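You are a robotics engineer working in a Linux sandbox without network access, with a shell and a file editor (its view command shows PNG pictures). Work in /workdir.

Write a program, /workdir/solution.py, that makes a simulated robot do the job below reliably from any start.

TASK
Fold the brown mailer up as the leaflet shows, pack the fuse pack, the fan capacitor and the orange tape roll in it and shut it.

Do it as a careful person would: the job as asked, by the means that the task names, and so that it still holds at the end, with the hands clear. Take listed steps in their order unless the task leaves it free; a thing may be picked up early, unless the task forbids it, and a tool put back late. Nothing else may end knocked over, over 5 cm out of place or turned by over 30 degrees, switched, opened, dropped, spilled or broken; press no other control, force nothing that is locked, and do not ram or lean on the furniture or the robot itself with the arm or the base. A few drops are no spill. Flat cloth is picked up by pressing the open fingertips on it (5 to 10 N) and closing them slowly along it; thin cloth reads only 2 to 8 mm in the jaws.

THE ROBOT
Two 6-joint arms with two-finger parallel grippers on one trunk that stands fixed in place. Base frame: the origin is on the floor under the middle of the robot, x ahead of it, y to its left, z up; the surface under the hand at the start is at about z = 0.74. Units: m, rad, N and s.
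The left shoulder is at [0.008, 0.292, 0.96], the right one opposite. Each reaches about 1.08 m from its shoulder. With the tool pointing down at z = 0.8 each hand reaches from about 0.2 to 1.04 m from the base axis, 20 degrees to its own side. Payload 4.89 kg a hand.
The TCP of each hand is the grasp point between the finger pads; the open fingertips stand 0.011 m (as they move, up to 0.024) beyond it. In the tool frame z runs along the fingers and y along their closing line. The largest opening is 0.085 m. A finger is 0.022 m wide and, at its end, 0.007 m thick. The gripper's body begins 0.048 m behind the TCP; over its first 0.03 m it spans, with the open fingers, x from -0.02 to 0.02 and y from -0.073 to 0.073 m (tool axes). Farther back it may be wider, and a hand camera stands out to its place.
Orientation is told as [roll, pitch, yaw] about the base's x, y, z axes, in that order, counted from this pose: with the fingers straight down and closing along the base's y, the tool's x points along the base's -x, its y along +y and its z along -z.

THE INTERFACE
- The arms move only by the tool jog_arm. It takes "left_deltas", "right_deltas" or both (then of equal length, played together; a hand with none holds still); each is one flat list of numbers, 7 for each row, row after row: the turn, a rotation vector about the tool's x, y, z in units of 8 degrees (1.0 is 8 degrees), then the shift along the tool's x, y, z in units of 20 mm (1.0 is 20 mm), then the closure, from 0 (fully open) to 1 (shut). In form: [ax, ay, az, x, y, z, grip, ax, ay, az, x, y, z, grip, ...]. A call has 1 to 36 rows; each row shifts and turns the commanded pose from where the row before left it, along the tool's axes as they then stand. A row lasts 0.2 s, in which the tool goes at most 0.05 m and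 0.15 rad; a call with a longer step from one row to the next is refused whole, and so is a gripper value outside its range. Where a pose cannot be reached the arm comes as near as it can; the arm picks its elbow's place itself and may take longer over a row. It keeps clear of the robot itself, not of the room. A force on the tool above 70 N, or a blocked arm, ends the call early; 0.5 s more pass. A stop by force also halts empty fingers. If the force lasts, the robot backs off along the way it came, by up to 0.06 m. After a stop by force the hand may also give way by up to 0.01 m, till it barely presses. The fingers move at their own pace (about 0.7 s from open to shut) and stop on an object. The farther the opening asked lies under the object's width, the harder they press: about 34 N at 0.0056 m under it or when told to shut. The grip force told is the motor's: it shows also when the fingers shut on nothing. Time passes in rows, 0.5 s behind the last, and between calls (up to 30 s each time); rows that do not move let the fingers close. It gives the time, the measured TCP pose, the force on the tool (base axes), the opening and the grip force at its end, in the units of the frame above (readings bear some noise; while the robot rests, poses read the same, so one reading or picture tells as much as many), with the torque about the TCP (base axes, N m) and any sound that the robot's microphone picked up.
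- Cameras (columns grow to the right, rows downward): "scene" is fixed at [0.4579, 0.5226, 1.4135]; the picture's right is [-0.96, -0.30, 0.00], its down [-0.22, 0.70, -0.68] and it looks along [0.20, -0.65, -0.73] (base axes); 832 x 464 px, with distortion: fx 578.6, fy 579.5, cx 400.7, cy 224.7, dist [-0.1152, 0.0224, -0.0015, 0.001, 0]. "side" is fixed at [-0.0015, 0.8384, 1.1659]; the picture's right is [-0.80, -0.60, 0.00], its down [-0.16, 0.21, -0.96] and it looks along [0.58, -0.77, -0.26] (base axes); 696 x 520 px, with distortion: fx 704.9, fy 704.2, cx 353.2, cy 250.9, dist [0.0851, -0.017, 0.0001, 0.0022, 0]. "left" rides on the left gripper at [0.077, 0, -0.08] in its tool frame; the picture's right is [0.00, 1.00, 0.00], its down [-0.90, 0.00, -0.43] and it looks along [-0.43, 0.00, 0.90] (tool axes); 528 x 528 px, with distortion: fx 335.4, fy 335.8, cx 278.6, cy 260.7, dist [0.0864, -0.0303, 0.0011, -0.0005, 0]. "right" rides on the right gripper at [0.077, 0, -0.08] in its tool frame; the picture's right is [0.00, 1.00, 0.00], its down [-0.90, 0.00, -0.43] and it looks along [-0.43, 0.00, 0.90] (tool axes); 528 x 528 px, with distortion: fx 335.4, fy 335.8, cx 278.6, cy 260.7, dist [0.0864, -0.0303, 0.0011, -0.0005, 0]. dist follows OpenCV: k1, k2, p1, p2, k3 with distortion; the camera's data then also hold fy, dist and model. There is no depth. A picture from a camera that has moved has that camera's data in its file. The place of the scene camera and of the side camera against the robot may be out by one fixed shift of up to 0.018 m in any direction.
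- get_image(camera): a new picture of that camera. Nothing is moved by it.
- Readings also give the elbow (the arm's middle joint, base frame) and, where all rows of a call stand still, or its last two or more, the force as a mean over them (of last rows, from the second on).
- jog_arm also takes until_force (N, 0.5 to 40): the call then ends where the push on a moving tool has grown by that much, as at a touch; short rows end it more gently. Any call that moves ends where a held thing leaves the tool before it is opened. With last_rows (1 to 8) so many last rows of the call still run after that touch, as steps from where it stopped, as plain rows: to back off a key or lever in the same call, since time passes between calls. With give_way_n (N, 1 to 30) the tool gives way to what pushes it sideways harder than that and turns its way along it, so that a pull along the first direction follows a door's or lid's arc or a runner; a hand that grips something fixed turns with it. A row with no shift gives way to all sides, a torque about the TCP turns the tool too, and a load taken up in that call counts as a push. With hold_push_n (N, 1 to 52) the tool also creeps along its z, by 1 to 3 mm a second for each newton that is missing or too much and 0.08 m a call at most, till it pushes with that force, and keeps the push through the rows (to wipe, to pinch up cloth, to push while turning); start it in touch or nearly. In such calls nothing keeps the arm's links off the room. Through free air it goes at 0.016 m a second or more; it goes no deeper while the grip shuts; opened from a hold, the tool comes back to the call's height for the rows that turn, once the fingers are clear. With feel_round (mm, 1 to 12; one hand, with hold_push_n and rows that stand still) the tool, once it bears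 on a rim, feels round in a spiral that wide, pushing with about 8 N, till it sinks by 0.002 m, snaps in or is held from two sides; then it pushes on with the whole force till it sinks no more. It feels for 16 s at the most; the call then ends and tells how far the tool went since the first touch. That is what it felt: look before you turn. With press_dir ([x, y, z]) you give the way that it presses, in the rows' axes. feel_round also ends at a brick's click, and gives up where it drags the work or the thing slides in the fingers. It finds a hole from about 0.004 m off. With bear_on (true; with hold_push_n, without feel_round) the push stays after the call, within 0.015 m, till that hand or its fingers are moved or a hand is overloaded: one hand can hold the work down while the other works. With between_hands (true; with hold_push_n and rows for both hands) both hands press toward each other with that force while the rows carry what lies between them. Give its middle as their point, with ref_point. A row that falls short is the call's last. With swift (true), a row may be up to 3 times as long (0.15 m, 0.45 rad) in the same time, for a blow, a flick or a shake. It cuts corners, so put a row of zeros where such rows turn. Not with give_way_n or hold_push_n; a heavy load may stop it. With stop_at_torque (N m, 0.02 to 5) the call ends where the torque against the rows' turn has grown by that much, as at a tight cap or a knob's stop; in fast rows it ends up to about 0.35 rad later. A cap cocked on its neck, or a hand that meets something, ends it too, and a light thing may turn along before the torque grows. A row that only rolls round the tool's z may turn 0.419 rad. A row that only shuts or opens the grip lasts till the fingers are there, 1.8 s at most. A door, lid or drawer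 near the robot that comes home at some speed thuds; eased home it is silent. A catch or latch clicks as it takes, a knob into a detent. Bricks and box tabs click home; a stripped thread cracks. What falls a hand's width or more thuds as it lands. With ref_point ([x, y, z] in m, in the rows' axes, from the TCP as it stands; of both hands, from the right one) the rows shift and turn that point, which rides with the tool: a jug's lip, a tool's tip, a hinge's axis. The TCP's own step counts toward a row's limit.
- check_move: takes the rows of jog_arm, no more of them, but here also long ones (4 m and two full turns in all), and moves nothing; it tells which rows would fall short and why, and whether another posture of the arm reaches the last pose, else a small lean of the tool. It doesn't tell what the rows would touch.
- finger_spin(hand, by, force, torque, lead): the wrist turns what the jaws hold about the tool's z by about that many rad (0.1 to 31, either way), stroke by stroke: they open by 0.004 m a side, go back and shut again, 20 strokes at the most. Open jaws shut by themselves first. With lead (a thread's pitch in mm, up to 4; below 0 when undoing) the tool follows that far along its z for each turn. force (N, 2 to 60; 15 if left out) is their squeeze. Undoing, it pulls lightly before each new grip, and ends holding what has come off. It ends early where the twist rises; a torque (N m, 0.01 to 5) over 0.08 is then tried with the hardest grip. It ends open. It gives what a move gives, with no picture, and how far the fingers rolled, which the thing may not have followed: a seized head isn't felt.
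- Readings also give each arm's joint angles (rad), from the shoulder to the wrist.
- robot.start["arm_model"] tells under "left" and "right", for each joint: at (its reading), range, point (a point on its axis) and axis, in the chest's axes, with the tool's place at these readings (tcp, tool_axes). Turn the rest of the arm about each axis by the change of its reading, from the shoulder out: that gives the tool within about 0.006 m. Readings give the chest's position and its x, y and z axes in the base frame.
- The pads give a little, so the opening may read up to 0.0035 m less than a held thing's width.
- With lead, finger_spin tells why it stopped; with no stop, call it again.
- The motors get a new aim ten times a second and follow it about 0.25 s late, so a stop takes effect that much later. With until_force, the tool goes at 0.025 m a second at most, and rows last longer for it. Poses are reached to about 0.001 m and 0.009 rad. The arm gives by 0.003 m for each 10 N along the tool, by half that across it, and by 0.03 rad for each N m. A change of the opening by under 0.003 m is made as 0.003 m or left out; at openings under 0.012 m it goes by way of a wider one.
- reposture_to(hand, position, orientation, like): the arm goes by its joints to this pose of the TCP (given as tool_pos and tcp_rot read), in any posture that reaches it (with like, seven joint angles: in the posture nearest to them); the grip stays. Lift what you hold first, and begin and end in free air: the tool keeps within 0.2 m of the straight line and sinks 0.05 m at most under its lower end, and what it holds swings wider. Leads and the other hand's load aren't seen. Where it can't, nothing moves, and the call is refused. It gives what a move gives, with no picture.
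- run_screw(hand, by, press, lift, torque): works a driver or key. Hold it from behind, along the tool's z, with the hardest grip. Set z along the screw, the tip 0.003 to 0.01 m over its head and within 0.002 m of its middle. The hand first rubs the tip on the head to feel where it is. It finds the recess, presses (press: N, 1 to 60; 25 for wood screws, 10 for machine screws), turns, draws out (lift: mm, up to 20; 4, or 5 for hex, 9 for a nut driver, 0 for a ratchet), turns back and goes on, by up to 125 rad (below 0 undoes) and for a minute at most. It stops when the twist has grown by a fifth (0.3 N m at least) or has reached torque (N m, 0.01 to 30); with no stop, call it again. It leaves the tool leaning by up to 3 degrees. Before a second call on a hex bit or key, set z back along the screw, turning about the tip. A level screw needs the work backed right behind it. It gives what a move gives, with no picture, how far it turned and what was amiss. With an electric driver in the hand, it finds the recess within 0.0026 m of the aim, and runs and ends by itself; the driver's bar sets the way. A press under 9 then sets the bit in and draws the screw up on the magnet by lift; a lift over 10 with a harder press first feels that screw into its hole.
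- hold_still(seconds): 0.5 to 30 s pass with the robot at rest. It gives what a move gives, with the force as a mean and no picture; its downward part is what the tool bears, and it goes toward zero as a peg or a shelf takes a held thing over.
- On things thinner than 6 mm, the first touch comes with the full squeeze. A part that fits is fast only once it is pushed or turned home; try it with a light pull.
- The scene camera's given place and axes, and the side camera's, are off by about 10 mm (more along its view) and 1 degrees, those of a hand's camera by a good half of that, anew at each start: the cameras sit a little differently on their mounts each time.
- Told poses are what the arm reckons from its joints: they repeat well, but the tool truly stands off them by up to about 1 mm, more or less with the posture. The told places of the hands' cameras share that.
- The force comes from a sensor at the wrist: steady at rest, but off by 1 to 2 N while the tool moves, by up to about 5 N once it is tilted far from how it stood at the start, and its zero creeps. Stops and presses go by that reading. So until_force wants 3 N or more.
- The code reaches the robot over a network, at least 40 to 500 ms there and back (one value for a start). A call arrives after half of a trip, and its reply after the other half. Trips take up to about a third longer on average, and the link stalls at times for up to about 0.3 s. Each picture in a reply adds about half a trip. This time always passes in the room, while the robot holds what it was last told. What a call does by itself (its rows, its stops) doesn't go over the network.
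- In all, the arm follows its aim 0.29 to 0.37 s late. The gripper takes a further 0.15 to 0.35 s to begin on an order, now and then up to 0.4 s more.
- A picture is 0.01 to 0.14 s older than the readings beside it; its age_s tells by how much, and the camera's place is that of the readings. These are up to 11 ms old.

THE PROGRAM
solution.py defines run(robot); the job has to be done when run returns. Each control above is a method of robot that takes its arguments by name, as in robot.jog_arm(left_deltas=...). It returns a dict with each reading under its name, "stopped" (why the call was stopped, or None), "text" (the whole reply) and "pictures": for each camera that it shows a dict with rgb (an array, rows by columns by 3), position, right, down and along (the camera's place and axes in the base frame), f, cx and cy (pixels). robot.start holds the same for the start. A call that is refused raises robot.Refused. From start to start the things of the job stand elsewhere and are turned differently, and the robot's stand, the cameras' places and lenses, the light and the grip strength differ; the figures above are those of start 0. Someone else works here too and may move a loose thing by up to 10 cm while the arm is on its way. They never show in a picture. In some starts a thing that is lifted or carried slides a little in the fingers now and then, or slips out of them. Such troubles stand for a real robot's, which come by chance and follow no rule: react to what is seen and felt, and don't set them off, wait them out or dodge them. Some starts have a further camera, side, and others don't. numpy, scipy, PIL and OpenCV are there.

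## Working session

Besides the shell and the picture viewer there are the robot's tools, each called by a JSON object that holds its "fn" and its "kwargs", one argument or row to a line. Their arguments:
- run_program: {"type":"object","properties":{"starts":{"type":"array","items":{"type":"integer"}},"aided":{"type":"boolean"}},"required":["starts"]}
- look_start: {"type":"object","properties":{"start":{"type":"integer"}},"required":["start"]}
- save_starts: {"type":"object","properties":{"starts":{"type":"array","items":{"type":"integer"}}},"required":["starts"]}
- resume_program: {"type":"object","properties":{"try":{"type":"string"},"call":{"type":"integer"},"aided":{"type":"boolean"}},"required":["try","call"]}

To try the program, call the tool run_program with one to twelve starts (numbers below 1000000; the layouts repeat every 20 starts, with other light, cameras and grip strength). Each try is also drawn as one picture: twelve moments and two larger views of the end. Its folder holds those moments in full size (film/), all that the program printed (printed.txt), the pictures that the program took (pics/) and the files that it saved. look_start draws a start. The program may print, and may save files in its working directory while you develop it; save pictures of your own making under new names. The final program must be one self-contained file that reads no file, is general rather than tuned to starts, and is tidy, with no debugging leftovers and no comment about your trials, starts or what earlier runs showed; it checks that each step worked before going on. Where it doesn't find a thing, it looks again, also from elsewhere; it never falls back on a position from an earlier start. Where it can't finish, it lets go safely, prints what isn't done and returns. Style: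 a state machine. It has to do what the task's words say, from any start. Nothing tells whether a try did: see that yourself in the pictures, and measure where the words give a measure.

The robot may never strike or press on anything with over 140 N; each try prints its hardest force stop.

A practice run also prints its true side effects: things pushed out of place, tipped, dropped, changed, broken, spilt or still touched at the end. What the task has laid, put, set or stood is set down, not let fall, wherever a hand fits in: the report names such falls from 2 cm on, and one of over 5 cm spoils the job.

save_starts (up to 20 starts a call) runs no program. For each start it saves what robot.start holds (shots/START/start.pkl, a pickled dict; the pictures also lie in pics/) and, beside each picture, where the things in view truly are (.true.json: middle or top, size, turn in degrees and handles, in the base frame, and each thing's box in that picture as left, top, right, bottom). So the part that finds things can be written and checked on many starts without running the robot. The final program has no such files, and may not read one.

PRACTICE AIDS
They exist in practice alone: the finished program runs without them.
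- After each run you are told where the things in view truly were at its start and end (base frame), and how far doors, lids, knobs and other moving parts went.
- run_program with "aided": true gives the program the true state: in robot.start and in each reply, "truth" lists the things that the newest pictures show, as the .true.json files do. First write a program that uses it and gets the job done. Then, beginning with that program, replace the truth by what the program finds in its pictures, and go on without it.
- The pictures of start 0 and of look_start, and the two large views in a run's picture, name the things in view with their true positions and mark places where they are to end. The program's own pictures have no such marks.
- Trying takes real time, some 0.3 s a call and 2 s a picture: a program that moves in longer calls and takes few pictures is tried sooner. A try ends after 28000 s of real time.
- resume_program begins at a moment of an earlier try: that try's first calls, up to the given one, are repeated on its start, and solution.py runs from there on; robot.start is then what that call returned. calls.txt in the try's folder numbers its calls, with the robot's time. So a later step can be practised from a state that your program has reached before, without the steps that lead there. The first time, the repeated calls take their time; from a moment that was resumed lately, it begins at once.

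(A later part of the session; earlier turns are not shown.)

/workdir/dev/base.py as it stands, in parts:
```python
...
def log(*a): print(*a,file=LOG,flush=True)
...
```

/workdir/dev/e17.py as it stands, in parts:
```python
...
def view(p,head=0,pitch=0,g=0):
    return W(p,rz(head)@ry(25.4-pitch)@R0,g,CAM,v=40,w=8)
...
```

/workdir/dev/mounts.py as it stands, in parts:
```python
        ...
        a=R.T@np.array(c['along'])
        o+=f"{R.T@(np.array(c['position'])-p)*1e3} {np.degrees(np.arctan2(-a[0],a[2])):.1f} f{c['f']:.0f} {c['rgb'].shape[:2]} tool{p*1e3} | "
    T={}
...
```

```bash
cd /workdir; cat > dev/chroma.py <<'E'
import pickle,numpy as np,json,glob,cv2
rows=[]
pics=[]
for k in (5,8,11,18):
    D=pickle.load(open(f'runs/037_start{k}/data.pkl','rb'))
    pics+=[D[0]['pic']['rgb'],D[1]['pic']['rgb'],D[3]['pic']['rgb']]
    T={}
    for d in D:
        for t in d['truth']: T[t['name']]=t
    print(k,[t for n,t in T.items() if 'leaflet' in n])
out=[]
for im in pics:
    f=cv2.GaussianBlur(im[:300].astype(np.float32),(0,0),1.2)+2; L=np.log(f)
    a=L[...,0]-L[...,2]; b=L[...,1]-0.5*(L[...,0]+L[...,2])
    H=np.histogram2d(b.ravel(),a.ravel(),bins=(120,360),range=((-.6,.3),(-1.2,2.4)))[0]
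    H=(np.log1p(H)*30).clip(0,255).astype(np.uint8)[::-1]; H=cv2.applyColorMap(H,cv2.COLORMAP_INFERNO)
    for x in (0,.5,1,1.5): cv2.line(H,(int((x+1.2)*100),0),(int((x+1.2)*100),6),(255,255,255))
    cv2.line(H,(0,40),(10,40),(255,255,255))
    out.append(H)
cv2.imwrite('v.png',np.vstack([np.hstack(out[i:i+3]) for i in range(0,12,3)]))
E
python3 dev/chroma.py; grep -h -i leaflet shots/*/pics/*.true.json | head -0; python3 - <<'E'
import json,glob
for k in range(20):
    for f in glob.glob(f'/workdir/shots/{k}/pics/*.true.json'):
        j=json.load(open(f)); j=j['things'] if isinstance(j,dict) and 'things' in j else j
        for t in j:
            if 'leaf' in t['name']: print(k,t)
E
```

```text
5 [{'name': 'mailer leaflet', 'centre': [0.963, 0.139, 0.873], 'size': [0.42, 0.193, 0.265], 'yaw': -82.0, 'tilt': 0, 'foot_top_z': [0.74, 1.005]}]
8 []
11 []
18 []
3 {'name': 'mailer leaflet', 'centre': [0.956, 0.023, 0.873], 'size': [0.42, 0.193, 0.265], 'yaw': -94.0, 'tilt': 0, 'foot_top_z': [0.74, 1.005], 'box': [62, 138, 295, 333]}
3 {'name': 'mailer leaflet', 'centre': [0.956, 0.023, 0.873], 'size': [0.42, 0.193, 0.265], 'yaw': -94.0, 'tilt': 0, 'foot_top_z': [0.74, 1.005], 'box': [480, 70, 674, 284]}
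3 {'name': 'mailer leaflet', 'centre': [0.956, 0.023, 0.873], 'size': [0.42, 0.193, 0.265], 'yaw': -94.0, 'tilt': 0, 'foot_top_z': [0.74, 1.005], 'box': [384, 292, 561, 517]}
3 {'name': 'mailer leaflet', 'centre': [0.956, 0.023, 0.873], 'size': [0.42, 0.193, 0.265], 'yaw': -94.0, 'tilt': 0, 'foot_top_z': [0.74, 1.005], 'box': [-6, 329, 254, 545]}
9 {'name': 'mailer leaflet', 'centre': [1.011, 0.194, 0.873], 'size': [0.42, 0.193, 0.265], 'yaw': -102.0, 'tilt': 0, 'foot_top_z': [0.74, 1.005], 'box': [395, 103, 573, 290]}
9 {'name': 'mailer leaflet', 'centre': [1.011, 0.194, 0.873], 'size': [0.42, 0.193, 0.265], 'yaw': -102.0, 'tilt': 0, 'foot_top_z': [0.74, 1.005], 'box': [136, 64, 342, 255]}
9 {'name': 'mailer leaflet', 'centre': [1.011, 0.194, 0.873], 'size': [0.42, 0.193, 0.265], 'yaw': -102.0, 'tilt': 0, 'foot_top_z': [0.74, 1.005], 'box': [405, 360, 561, 477]}
9 {'name': 'mailer leaflet', 'centre': [1.011, 0.194, 0.873], 'size': [0.42, 0.193, 0.265], 'yaw': -102.0, 'tilt': 0, 'foot_top_z': [0.74, 1.005], 'box': [-6, 313, 345, 545]}
```

View /workdir/v.png

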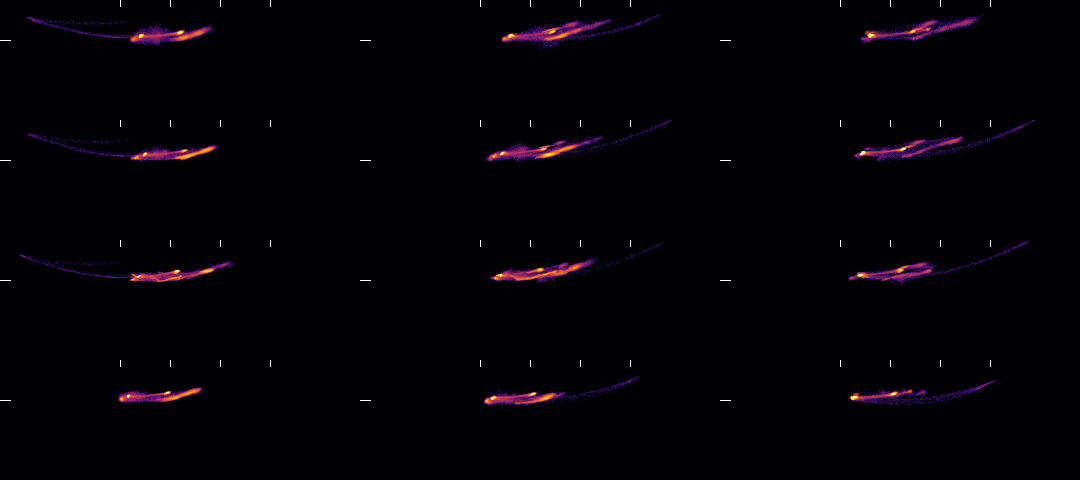

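```bash
mkdir -p /workdir/src; cd /workdir/src; cat > a_head.py <<'E'
"""Fold a roll-end mailer, pack three things into it and shut it.

Lengths are in mm and angles in degrees. "World" is the robot's base frame with z counted from the table top.
The box frame sits under the middle of the mailer's floor: X along its long side, Y toward the lid, z up.
"""
import re
from collections import namedtuple

import cv2
import numpy as np
from scipy.optimize import least_squares
from scipy.spatial.transform import Rotation

HANDS = ('left', 'right')
SIDE = {'left': -1, 'right': 1}             # the end of the box (sign of X) that a hand works at
OTHER = {'left': 'right', 'right': 'left'}
TABLE_Z = 740.0
CARD = 3.0


class Trouble(Exception):
    """A step did not work."""


# ---------------------------------------------------------------- geometry

def vec(*values):
    return np.array(values, float)


def unit(v):
    return np.asarray(v, float) / np.linalg.norm(v)


def sin(angle):
    return np.sin(np.radians(angle))


def cos(angle):
    return np.cos(np.radians(angle))


def turn(axis, angle):
    return Rotation.from_euler(axis, angle, degrees=True).as_matrix()


def wrap(angle, period=360):
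    return (angle + period / 2) % period - period / 2


class Frame(namedtuple('Frame', 'x y yaw')):
    """A place and a heading on the table."""

    @property
    def origin(self):
        return vec(self.x, self.y, 0)

    @property
    def axes(self):
        return turn('z', self.yaw)

    def to_world(self, points):
        return np.asarray(points, float) @ self.axes.T + self.origin

    def to_local(self, points):
        return (np.asarray(points, float) - self.origin) @ self.axes


WORLD = Frame(0, 0, 0)
E
cat > b_eyes.py <<'E'


# ---------------------------------------------------------------- the mailer and the things

HALF_OUTLINE = [(0, -127), (90, -127), (90, -124), (115, -124), (138, -112), (138, -57.5), (93, -57.5), (93, -54),
                (166, -54), (173, -49), (244, -49), (244, 49), (173, 49), (166, 54), (93, 54), (93, 57.5),
                (138, 57.5), (138, 112), (115, 124), (82, 128), (120, 145), (146, 174), (146, 203), (82, 225),
                (77, 232), (77, 280), (58, 298), (0, 298)]
BLANK = np.array(HALF_OUTLINE + [(-x, y) for x, y in HALF_OUTLINE[::-1]])


def edge_points(stretches, z):
    """Points and outward normals along straight stretches of an outline, given anticlockwise for X > 0."""
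    points, normals = [], []
    for a, b in stretches:
        a, b = vec(*a, z), vec(*b, z)
        along = unit(b - a)
        for point in np.linspace(a, b, int(np.linalg.norm(b - a) / 5) + 2):
            for mirror in (1, -1):
                points.append(point * (mirror, 1, 1))
                normals.append(vec(mirror * along[1], -along[0], 0))
    return np.array(points), np.array(normals)


FLAP_STRETCHES = [((144, -54), (162, -54)), ((178, -49), (238, -49)), ((244, -11), (244, 11)),
                  ((238, 49), (178, 49)), ((162, 54), (144, 54))]
BLANK_EDGES = edge_points(FLAP_STRETCHES + [
    ((16, -127), (84, -127)), ((138, -108), (138, -62)), ((138, 62), (138, 108)), ((146, 178), (146, 199)),
    ((140, 205), (92, 221.6)), ((77, 238), (77, 274)), ((52, 298), (2, 298))], CARD)


# ---------------------------------------------------------------- pictures

class Shot:
    """A picture from a hand's camera. `warmth` is log(red / blue), counted from the table's colour."""

    def __init__(self, picture, mount):
        self.picture, self.mount = picture, mount
        rgb = cv2.GaussianBlur(picture['rgb'].astype(np.float32), (0, 0), 0.8) + 2
        self.light = rgb.mean(axis=2)
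        self.tint = np.log(rgb[..., 0] / rgb[..., 2])
        rows, columns = np.indices(self.light.shape) / self.light.shape[0]
        self.unhidden = ((rows < 0.56) | (abs(columns - 0.52) < 0.11) & (rows < 0.86)).astype(np.float32)
        if mount.white is None:
            mount.white = self.table_tint()
        self.warmth = self.tint - mount.white

    def table_tint(self):
        x, y = np.meshgrid(np.arange(560, 800, 4), np.arange(-560, 560, 4))
        tints = self.sample(self.tint, np.dstack([x, y, 0 * x]))
        tints = tints[np.isfinite(tints)]
        tint = np.percentile(tints, 20)
        for _ in range(5):
            tint = np.median(tints[abs(tints - tint) < 0.12])
        return tint

    def camera(self, error=None):
        """Place and axes of the camera, corrected for how it sits on its mount."""
        error = self.mount.error if error is None else error
        axes = np.column_stack([self.picture[name] for name in ('right', 'down', 'along')])
        place = np.array(self.picture['position']) * 1000 - vec(0, 0, TABLE_Z) + axes @ error[:3]
        return place, axes @ Rotation.from_rotvec(np.radians(error[3:])).as_matrix()

    def rays(self, points):
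        place, axes = self.camera()
        return (points - place) @ axes

    def sample(self, image, points):
        """Values of an image at a 2-D array of world points; NaN where they are not in view."""
        x, y, z = np.moveaxis(self.rays(points), -1, 0)
        x, y = x / np.maximum(z, 1), y / np.maximum(z, 1)
        k1, k2, p1, p2, k3 = self.picture['dist']
        r2 = np.minimum(x * x + y * y, 2)
        scale = 1 + r2 * (k1 + r2 * (k2 + r2 * k3))
        u = self.picture['f'] * (x * scale + 2 * p1 * x * y + p2 * (r2 + 2 * x * x)) + self.picture['cx']
        v = self.picture['fy'] * (y * scale + 2 * p2 * x * y + p1 * (r2 + 2 * y * y)) + self.picture['cy']
        u, v = (np.clip(w, -9, 9999).astype(np.float32) for w in (u, v))
        seen = (cv2.remap(self.unhidden, u, v, cv2.INTER_LINEAR) > 0.99) & (z > 1)
        return np.where(seen, cv2.remap(image, u, v, cv2.INTER_LINEAR), np.nan)

    def card_edges(self, frame, edges, reach):
        """Which of the model's edge points show a step from card to table nearby, and the rays to those steps."""
        points, normals = edges
        steps = np.arange(-reach - 4, reach + 4.01, 0.5)
        lines = frame.to_world(points[:, None] + steps[:, None] * normals[:, None])
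        warmth, light = self.sample(self.warmth, lines), self.sample(self.light, lines)
        found, places = [], []
        for i in np.flatnonzero(np.isfinite(warmth).all(axis=1)):
            k = 8 + np.argmax((warmth[i, :-4] - warmth[i, 4:])[6:-6])
            inside, outside = warmth[i, k - 8:k - 4].mean(), warmth[i, k + 5:k + 9].mean()
            if inside - outside > 0.2 and abs(outside) < 0.22 and light[i, k + 8] > 0.75 * light[i, k - 8]:
                excess = ((warmth[i] - outside) * light[i])[k - 6:k + 7]
                share = np.clip(excess / max(excess[:2].mean(), 1), 0, 1)
                found.append(i)
                places.append(points[i] + (steps[k - 6] + 0.5 * (share.sum() - 0.5)) * normals[i])
        return np.array(found, int), self.rays(frame.to_world(np.reshape(places, (-1, 3))))


class Mount:
    """What is learnt about a camera: its shift (mm) and turn (degrees) on the mount, and the table's tint."""
    SPREAD = vec(6, 6, 10, 0.6, 0.6, 0.6)

    def __init__(self):
        self.error = np.zeros(6)
        self.white = None


def fit_edges(shots, frame, edges, reaches=(14, 6, 3), calibrate=False):
    """Fit the box frame (and the cameras' mounts) to card edges. Gives the frame and how many points agree."""
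    mounts = list(dict.fromkeys(shot.mount for shot in shots)) if calibrate else []
    agreeing = 0
    for reach in reaches:
        seen = [(shot, *shot.card_edges(frame, edges, reach)) for shot in shots]
        if sum(len(found) for _, found, _ in seen) < 12:
            return frame, 0

        def misfit(p):
            errors = dict(zip(mounts, p[3:].reshape(-1, 6)))
            parts = []
            for shot, found, rays in seen:
                place, axes = shot.camera(errors.get(shot.mount))
                points, rays = edges[0][found], rays @ axes.T
                hits = place + rays * (points[:, 2:] - place[2]) / rays[:, 2:]
                parts.append(((Frame(*p[:3]).to_local(hits) - points) * edges[1][found]).sum(axis=1))
            priors = [error / Mount.SPREAD for error in errors.values()]
            return np.concatenate(parts + priors + [(p[:3] - frame) * 0.05])

        fit = least_squares(misfit, np.concatenate([frame] + [m.error for m in mounts]),
                            loss='soft_l1' if reach == reaches[0] else 'cauchy', f_scale=1.0)
        frame = Frame(*fit.x[:3])
        for mount, error in zip(mounts, fit.x[3:].reshape(-1, 6)):
            mount.error = error
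        agreeing = int((abs(fit.fun[:-len(fit.x)]) < 2).sum())
    fit_edges.last = (seen, fit.fun)  #DEV
    return frame, agreeing


class Plan:
    """The table from above, put together from several pictures. Rows run along x, columns along y."""
    CELL, X0, Y0, SHAPE = 4, 120, -900, (260, 450)

    def __init__(self, shots):
        self.x, self.y = np.indices(self.SHAPE) * self.CELL + vec(self.X0, self.Y0)[:, None, None]
        points = np.dstack([self.x, self.y, 0 * self.x])
        count, self.bare, self.card = (np.zeros(self.SHAPE, np.float32) for _ in range(3))
        for shot in shots:
            warmth, light = shot.sample(shot.warmth, points), shot.sample(shot.light, points)
            grey = abs(warmth) < 0.2
            count += np.isfinite(warmth)
            if grey.any():
                self.bare += grey & (light > 0.5 * np.median(light[grey]))
            self.card += (warmth > 0.24) & (warmth < 0.8)
        self.seen = count > 0
        self.bare /= np.maximum(count, 1)
        self.card /= np.maximum(count, 1)

    def cells(self, points):
        """(column, row) of world points."""
        return np.rint((np.asarray(points)[..., 1::-1] - (self.Y0, self.X0)) / self.CELL).astype(np.int32)

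    def near_edge(self):
        """A frame on the table's near edge, its x pointing into the table."""
        step = np.zeros(self.SHAPE, np.float32)
        step[2:-2] = (self.bare[4:] - self.bare[:-4]) * (self.seen[4:] & self.seen[:-4])
        step = cv2.blur(step, (1, 3))
        xs, ys = np.arange(220, 680, 1.0), np.arange(-560, 560, 8.0)
        best = (0, None)
        for yaw in np.arange(-20, 20.1, 0.25):
            rows = (xs[:, None] - ys * np.tan(np.radians(yaw)) - self.X0) / self.CELL
            columns = np.broadcast_to((ys - self.Y0) / self.CELL, rows.shape)
            score = cv2.remap(step, columns.astype(np.float32), rows.astype(np.float32), cv2.INTER_LINEAR).mean(axis=1)
            if score.max() > best[0]:
                best = (score.max(), Frame(xs[score.argmax()], 0, yaw))
        return best[1] if best[0] > 0.2 else None

    def blank(self, edge):
        """Rough frame of the flat mailer, by matching its outline against the card seen on the table."""
        on_table = edge.to_local(np.dstack([self.x, self.y, 0 * self.x]))[..., 0] > 6
        radius = 84
        evidence = np.pad(((self.card - self.bare) * on_table).astype(np.float32), radius)
        best = (0, None)
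        for yaw in range(-180, 180, 4):
            corners = BLANK @ turn('z', yaw)[:2, :2].T
            shape = np.zeros((2 * radius + 1,) * 2, np.float32)
            cv2.fillPoly(shape, [np.rint(corners[:, ::-1] / self.CELL + radius).astype(np.int32)], 1)
            pattern = 2 * shape - cv2.dilate(shape, np.ones((15, 15), np.uint8))
            score = cv2.matchTemplate(evidence, pattern, cv2.TM_CCORR) / abs(pattern).sum()
            cell = np.unravel_index(score.argmax(), score.shape)
            if score[cell] > best[0]:
                best = (score[cell], Frame(self.x[cell], self.y[cell], yaw))
        self.score = best[0]  #DEV
        return best[1] if best[0] > 0.45 else None
E
cat > /workdir/dev/t_eyes.py <<'E'
import pickle,sys,time
exec(open('/workdir/src/a_head.py').read()+open('/workdir/src/b_eyes.py').read())
np.set_printoptions(precision=1,suppress=True,linewidth=200)
res={}; ims=[]
for k in (5,8,11,18):
    D=pickle.load(open(f'/workdir/runs/037_start{k}/data.pkl','rb')); M={h:Mount() for h in HANDS}
    S=[Shot(d['pic'],M[d['hand']]) for d in D]
    T={}
    for d in D:
        for t in d['truth']: T[t['name']]=t
    m=T['brown mailer']; t0=time.process_time()
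    P=Plan(S[:4]); e=P.near_edge(); b=P.blank(e); t1=time.process_time()
    print(k,'white',[round(x.white,2) for x in M.values()],'edge',e,'blank',b,round(P.score,2),'true',m['centre'],m['yaw'],round(t1-t0,1))
    f,n=fit_edges(S[:4],b,BLANK_EDGES); print('  uncal',np.array(f),n)
    f,n=fit_edges([s for s,d in zip(S,D) if d['tag'] in('wide','far','blank')],f,BLANK_EDGES,calibrate=True); print('  cal',np.array(f),n,[x.error for x in M.values()],round(time.process_time()-t1,1))
    seen,r=fit_edges.last; i=0; print('  ',[len(x[1]) for x in seen],'rms',np.sqrt(np.mean(r[:-15]**2)))
    for s,found,_ in seen:
        for j in found: res.setdefault(j//2,[]).append(r[i]); i+=1
    print('  edge',Plan(S[:4]).near_edge())
    ims.append((np.dstack([P.bare,P.bare*.7+P.card*.5,P.card])*255).clip(0,255).astype(np.uint8))
for j in sorted(res): print(BLANK_EDGES[0][2*j][:2].round(),f'{np.median(res[j]):.1f}',end='; ')
cv2.imwrite('/workdir/v.png',np.vstack([np.hstack(ims[:2]),np.hstack(ims[2:])]))
E
cd /workdir; python3 dev/t_eyes.py
```

```text
5 white [np.float32(0.2), np.float32(0.3)] edge Frame(x=np.float64(352.0), y=0, yaw=np.float64(0.0)) blank Frame(x=np.float64(476.0), y=np.float64(60.0), yaw=-92) 0.88 true [0.474, 0.061, 0.741] -92.0 0.3
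  uncal [474.1  61.1 -91.6] 271
  cal [473.9  60.8 -91.5] 998 [array([ 1.9,  0.4, -2.3,  0. ,  0. , -0.2]), array([ 0. ,  0.6, -1.4,  0.1,  0.5,  0.6])] 0.6
   [147, 83, 89, 61, 174, 149, 122, 148, 134] rms 1.2147809050108977
  edge Frame(x=np.float64(348.0), y=0, yaw=np.float64(0.0))
8 white [np.float32(0.25), np.float32(0.23)] edge Frame(x=np.float64(502.0), y=0, yaw=np.float64(-0.75)) blank Frame(x=np.float64(680.0), y=np.float64(-20.0), yaw=-116) 0.88 true [0.681, -0.017, 0.741] -115.0 0.3
  uncal [ 677.7  -20.6 -115.3] 278
  cal [ 680.4  -17.2 -115.2] 900 [array([  6.4,  -2.9, -19.5,   0.1,   0.5,  -0.8]), array([-1.6,  3. ,  3.1,  0.1,  0.5,  0.4])] 0.9
   [83, 125, 123, 142, 219, 160, 134] rms 1.114434617987202
  edge Frame(x=np.float64(500.0), y=0, yaw=np.float64(0.0))
11 white [np.float32(0.18), np.float32(0.21)] edge Frame(x=np.float64(446.0), y=0, yaw=np.float64(1.0)) blank Frame(x=np.float64(644.0), y=np.float64(144.0), yaw=148) 0.8 true [0.649, 0.153, 0.741] 146.0 0.3
  uncal [638.1 150.  146.6] 154
  cal [649.4 153.8 146.2] 834 [array([ 7. ,  3.1, -6.1, -1. , -0.2,  0.2]), array([  1.3,   1.2, -17.8,  -0.2,   0.6,  -0.2])] 1.0
   [130, 47, 121, 82, 122, 101, 142, 133] rms 1.078830658338218
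  edge Frame(x=np.float64(448.0), y=0, yaw=np.float64(0.0))
18 white [np.float32(0.08), np.float32(0.13)] edge Frame(x=np.float64(400.0), y=0, yaw=np.float64(0.0)) blank Frame(x=np.float64(656.0), y=np.float64(-68.0), yaw=128) 0.88 true [0.659, -0.071, 0.741] 126.0 0.3
  uncal [659.1 -69.3 126.1] 230
  cal [659.8 -71.6 126. ] 759 [array([ 2.2,  2.6, -9.4,  0. , -0.1,  0.3]), array([-0.7,  3.5,  7.4,  0.4, -0.1,  0.5])] 0.6
   [86, 168, 71, 112, 168, 142, 128] rms 1.2784598044000515
  edge Frame(x=np.float64(400.0), y=0, yaw=np.float64(0.0))
[144. -54.] 1.3; [148. -54.] 1.2; [153. -54.] 1.2; [158. -54.] 1.2; [162. -54.] 1.3; [178. -49.] 1.8; [183. -49.] 1.7; [187. -49.] 1.4; [192. -49.] 1.3; [196. -49.] 1.1; [201. -49.] 0.9; [206. -49.] 0.7; [210. -49.] 0.5; [215. -49.] 0.3; [220. -49.] 0.1; [224. -49.] 0.1; [229. -49.] -0.2; [233. -49.] -0.4; [238. -49.] -0.5; [244. -11.] -0.4; [244.  -7.] -0.3; [244.  -2.] -0.4; [244.   2.] -0.4; [244.   7.] -0.5; [244.  11.] -0.5; [238.  49.] -0.5; [233.  49.] -0.4; [229.  49.] -0.0; [224.  49.] 0.1; [220.  49.] 0.3; [215.  49.] 0.3; [210.  49.] 0.6; [206.  49.] 0.8; [201.  49.] 1.0; [196.  49.] 1.2; [192.  49.] 1.4; [187.  49.] 1.7; [183.  49.] 1.8; [178.  49.] 2.0; [162.  54.] 1.5; [158.  54.] 1.5; [153.  54.] 1.6; [148.  54.] 1.7; [144.  54.] 1.5; [  16. -127.] -0.2; [  21. -127.] -0.1; [  26. -127.] -0.2; [  31. -127.] -0.2; [  35. -127.] -0.2; [  40. -127.] -0.2; [  45. -127.] -0.2; [  50. -127.] -0.2; [  55. -127.] -0.1; [  60. -127.] -0.2; [  65. -127.] -0.2; [  69. -127.] -0.2; [  74. -127.] -0.2; [  79. -127.] -0.2; [  84. -127.] -0.3; [ 138. -108.] 0.8; [ 138. -103.] 1.2; [138. -99.] 1.2; [138. -94.] 1.2; [138. -90.] 1.2; [138. -85.] 1.3; [138. -80.] 1.3; [138. -76.] 1.4; [138. -71.] 1.3; [138. -67.] 1.3; [138. -62.] 1.1; [138.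  62.] 1.1; [138.  67.] 1.5; [138.  71.] 1.4; [138.  76.] 1.4; [138.  80.] 1.5; [138.  85.] 1.5; [138.  90.] 1.5; [138.  94.] 1.4; [138.  99.] 1.5; [138. 103.] 1.3; [138. 108.] 1.0; [146. 178.] -0.3; [146. 182.] -0.3; [146. 186.] -0.3; [146. 191.] -0.3; [146. 195.] -0.2; [146. 199.] -0.4; [140. 205.] -0.6; [136. 207.] -0.3; [131. 208.] -0.4; [127. 210.] -0.4; [123. 211.] -0.2; [118. 213.] -0.2; [114. 214.] -0.2; [109. 216.] -0.2; [105. 217.] -0.1; [101. 219.] -0.1; [ 96. 220.] -0.0; [ 92. 222.] -0.1; [ 77. 238.] 0.2; [ 77. 242.] 0.1; [ 77. 247.] 0.3; [ 77. 252.] 0.3; [ 77. 256.] 0.3; [ 77. 260.] 0.4; [ 77. 265.] 0.3; [ 77. 270.] 0.4; [ 77. 274.] 0.4; [ 52. 298.] 0.0; [ 47. 298.] -0.0; [ 43. 298.] -0.1; [ 38. 298.] -0.1; [ 34. 298.] -0.2; [ 29. 298.] -0.2; [ 25. 298.] -0.0; [ 20. 298.] -0.2; [ 16. 298.] -0.2; [ 11. 298.] -0.2; [  7. 298.] -0.3; [  2. 298.] -0.2; 
```

View /workdir/v.png

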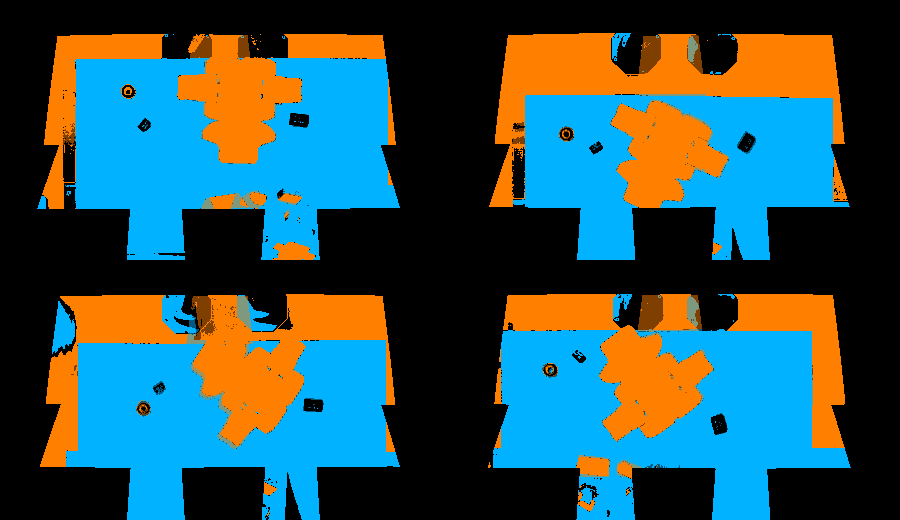

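```bash
cd /workdir/src; python3 - <<'E'
s=open('b_eyes.py').read()
s=s.replace("""FLAP_STRETCHES = [((144, -54), (162, -54)), ((178, -49), (238, -49)), ((244, -11), (244, 11)),
                  ((238, 49), (178, 49)), ((162, 54), (144, 54))]""","""FLAP_STRETCHES = [((145, -55.4), (162, -55.4)), ((178, -51), (238, -48.5)), ((243.7, -11), (243.7, 11)),
                  ((238, 48.5), (178, 51)), ((162, 55.4), (145, 55.4))]""")
s=s.replace("""((16, -127), (84, -127)), ((138, -108), (138, -62)), ((138, 62), (138, 108)), ((146, 178), (146, 199)),
    ((140, 205), (92, 221.6)), ((77, 238), (77, 274)), ((52, 298), (2, 298))], CARD)
""","""((16, -127), (84, -127)), ((139.4, -105), (139.4, -63)), ((139.4, 63), (139.4, 105)), ((146, 178), (146, 199)),
    ((140, 204.7), (92, 221.6)), ((77.4, 238), (77.4, 274)), ((52, 298), (2, 298))], CARD)

THING_HEIGHT = 18
Thing = namedtuple('Thing', 'name colour across along')     # its size across the jaws and along them
FUSES = Thing('fuse pack', 'blue', 45, 70)
TAPE = Thing('orange tape roll', 'orange', 52, 52)
CAPACITOR = Thing('fan capacitor', 'black', 47, 35)
THINGS = (FUSES, TAPE, CAPACITOR)
""")
s=s.replace("""

class Mount:""","""
    def coloured(self, colour):
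        if colour == 'blue':
            return self.warmth < -0.45
        if colour == 'orange':
            return self.warmth > 1.0
        small = cv2.resize(self.light, None, fx=0.25, fy=0.25, interpolation=cv2.INTER_AREA)
        around = cv2.resize(cv2.morphologyEx(small, cv2.MORPH_CLOSE, np.ones((35, 35))), self.light.shape[::-1])
        return (self.light < 0.55 * around) & (abs(self.warmth) < 0.3)

    def sightings(self, thing, frame, half_size, cell=1.0, floor=0):
        \"\"\"Patches that could be the thing, within half_size of a frame, as (misfit, frame of the thing).

        A flat thing's footprint is what its silhouette covers both at the height of its foot and of its top.
        The thing's y axis runs across the jaws.
        \"\"\"
        x, y = np.meshgrid(*(np.arange(-half, half + 0.1, cell) for half in half_size))
        mask = self.coloured(thing.colour).astype(np.float32)
        gap = cv2.getStructuringElement(cv2.MORPH_ELLIPSE, (2 * int(4 / cell) + 1,) * 2)
        layers, hidden = [], np.zeros(x.shape, bool)
        for z in (floor, floor + THING_HEIGHT):
            layer = self.sample(mask, frame.to_world(np.dstack([x, y, z + 0 * x])))
            hidden |= np.isnan(layer)
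            layer = cv2.morphologyEx((layer > 0.5).astype(np.uint8), cv2.MORPH_CLOSE, gap)
            outlines = cv2.findContours(layer, cv2.RETR_EXTERNAL, cv2.CHAIN_APPROX_NONE)[0]
            layers.append(cv2.drawContours(layer, outlines, -1, 1, cv2.FILLED))
        footprints = cv2.morphologyEx(layers[0] & layers[1], cv2.MORPH_OPEN, gap)
        cut_off = cv2.dilate(hidden.astype(np.uint8), gap)
        found = []
        for outline in cv2.findContours(footprints, cv2.RETR_EXTERNAL, cv2.CHAIN_APPROX_NONE)[0]:
            (u, v), size, angle = cv2.minAreaRect(outline)
            size = (np.array(size) + 1) * cell
            if (size[0] > size[1]) != (thing.along > thing.across):
                size, angle = size[::-1], angle + 90
            misfit = abs(np.log(size / (thing.along, thing.across))).sum()
            misfit += 0.3 * cut_off[outline[:, 0, 1], outline[:, 0, 0]].any()
            centre = frame.to_world(vec(u * cell - half_size[0], v * cell - half_size[1], 0))
            self.size = size if misfit < 0.9 else getattr(self, 'size', None)  #DEV
            found.append((misfit, Frame(centre[0], centre[1], wrap(frame.yaw + angle, 180))))
        return [sighting for sighting in found if sighting[0] < 0.9]


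class Mount:""",1)
open('b_eyes.py','w').write(s)
E
cat > /workdir/dev/t_things.py <<'E'
import pickle,sys,time
exec(open('/workdir/src/a_head.py').read()+open('/workdir/src/b_eyes.py').read())
np.set_printoptions(precision=1,suppress=True,linewidth=200)
ims=[]
for k in (5,8,11,18):
    D=pickle.load(open(f'/workdir/runs/037_start{k}/data.pkl','rb')); M={h:Mount() for h in HANDS}
    S=[Shot(d['pic'],M[d['hand']]) for d in D]
    T={}
    for d in D:
        for t in d['truth']: T[t['name']]=t
    P=Plan(S[:4]); e=P.near_edge(); b=P.blank(e)
    f,n=fit_edges([s for s,d in zip(S,D) if d['tag'] in('wide','far','blank')],b,BLANK_EDGES,calibrate=True); print(k,np.array(f),n,np.sqrt(np.mean(fit_edges.last[1][:-15]**2)).round(2))
    for t in THINGS:
        c=np.array(T[t.name]['centre'][:2])*1e3; print(' ',t.name,c,T[t.name]['yaw'])
        t0=time.process_time()
        print('    wide',[(i,round(float(m),2),(np.array(fr)-(*c,0)).round().tolist()) for i,s in enumerate(S[:4]) for m,fr in s.sightings(t,Frame(e.x+270,0,0),(260,620),2)],round(time.process_time()-t0,2))
        for s,d in zip(S,D):
            if d['tag']==t.name:
                print('    near',[(round(float(m),2),np.array(fr)-(*c,0)) for m,fr in s.sightings(t,Frame(*c,0),(120,120))],s.size)
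                im=d['pic']['rgb'][...,::-1].copy(); cs=cv2.findContours(s.coloured(t.colour).astype(np.uint8),cv2.RETR_LIST,cv2.CHAIN_APPROX_NONE)[0]
                cv2.drawContours(im,cs,-1,(0,255,0),1); ims.append(cv2.resize(im[150:330,190:370],(360,360)))
cv2.imwrite('/workdir/v.png',np.hstack([np.vstack(ims[i:i+3]) for i in range(0,12,3)]))
E
cd /workdir; python3 dev/t_things.py
```

```text
5 [473.9  60.6 -91.5] 1080 0.7
  fuse pack [596. 295.] 84.0
    wide [(0, 0.08, [0.0, 0.0, 84.0]), (2, 0.06, [2.0, -1.0, 84.0])] 0.19
    near [(0.06, array([ 0.1, -0.5, 84.3]))] [71.4 46.8]
  orange tape roll [ 483. -381.] 74.0
    wide [(1, 0.19, [0.0, 0.0, 45.0]), (3, 0.85, [318.0, -228.0, -90.0])] 0.11
    near [(0.1, array([ 2. , -1.5,  0. ]))] [49. 50.]
  fan capacitor [ 618. -315.] -41.0
    wide [(1, 0.21, [1.0, 1.0, 45.0]), (3, 0.23, [1.0, -0.0, 49.0]), (3, 0.44, [246.0, -292.0, -90.0])] 0.12
    near [(0.12, array([ 1.5, -2.1, 48. ]))] [38.3 48.6]
8 [ 680.7  -16.7 -115.3] 963 0.42
  fuse pack [682. 294.] 149.0
    wide [(0, 0.07, [-1.0, 1.0, -30.0]), (2, 0.1, [-2.0, 0.0, -30.0])] 0.11
    near [(0.06, array([ -2.8,  -0.1, -30.1]))] [71.1 46.9]
  orange tape roll [ 654. -429.] 76.0
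    wide [(1, 0.2, [1.0, 1.0, -90.0]), (3, 0.13, [1.0, 0.0, -45.0])] 0.09
    near [] None
  fan capacitor [ 704. -316.] 123.0
    wide [(1, 0.11, [5.0, 4.0, 32.0]), (1, 0.82, [-86.0, -291.0, 0.0]), (3, 0.2, [7.0, 4.0, 30.0])] 0.07
    near [(0.13, array([ 5.6,  4.4, 34.2]))] [38.3 48.7]
11 [649.3 153.8 146.3] 863 0.35
  fuse pack [709. 355.] 87.0
    wide [(0, 0.32, [0.0, 0.0, 86.0]), (2, 0.06, [0.0, 2.0, 87.0])] 0.11
    near [(0.06, array([-0.2,  1.2, 86.6]))] [71.5 46.6]
  orange tape roll [ 712. -323.] 170.0
    wide [(1, 0.2, [0.0, 0.0, 0.0]), (3, 0.16, [1.0, 0.0, -90.0])] 0.1
    near [] None
  fan capacitor [ 631. -259.] -57.0
    wide [(1, 0.16, [-0.0, 2.0, 36.0]), (3, 0.2, [0.0, 1.0, 34.0])] 0.06
    near [(0.15, array([-0.3,  0.8, 33. ]))] [39.6 48.1]
18 [659.3 -71.3 126.1] 841 0.54
  fuse pack [773. 174.] 15.0
    wide [(0, 0.45, [2.0, 9.0, 0.0]), (2, 0.04, [1.0, 0.0, 14.0])] 0.11
    near [(0.06, array([ 1.1,  3.2, 14.9]))] [71.3 46.7]
  orange tape roll [ 558. -495.] 76.0
    wide [(1, 0.22, [1.0, 1.0, -45.0]), (3, 0.64, [2.0, 1.0, 0.0])] 0.09
    near [(0.06, array([0.5, 0. , 0. ]))] [50. 51.]
  fan capacitor [ 502. -383.] 47.0
    wide [(1, 0.13, [5.0, 1.0, -45.0])] 0.07
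    near [(0.12, array([  3.8,  -1.7, -45. ]))] [35.6 51.9]
```

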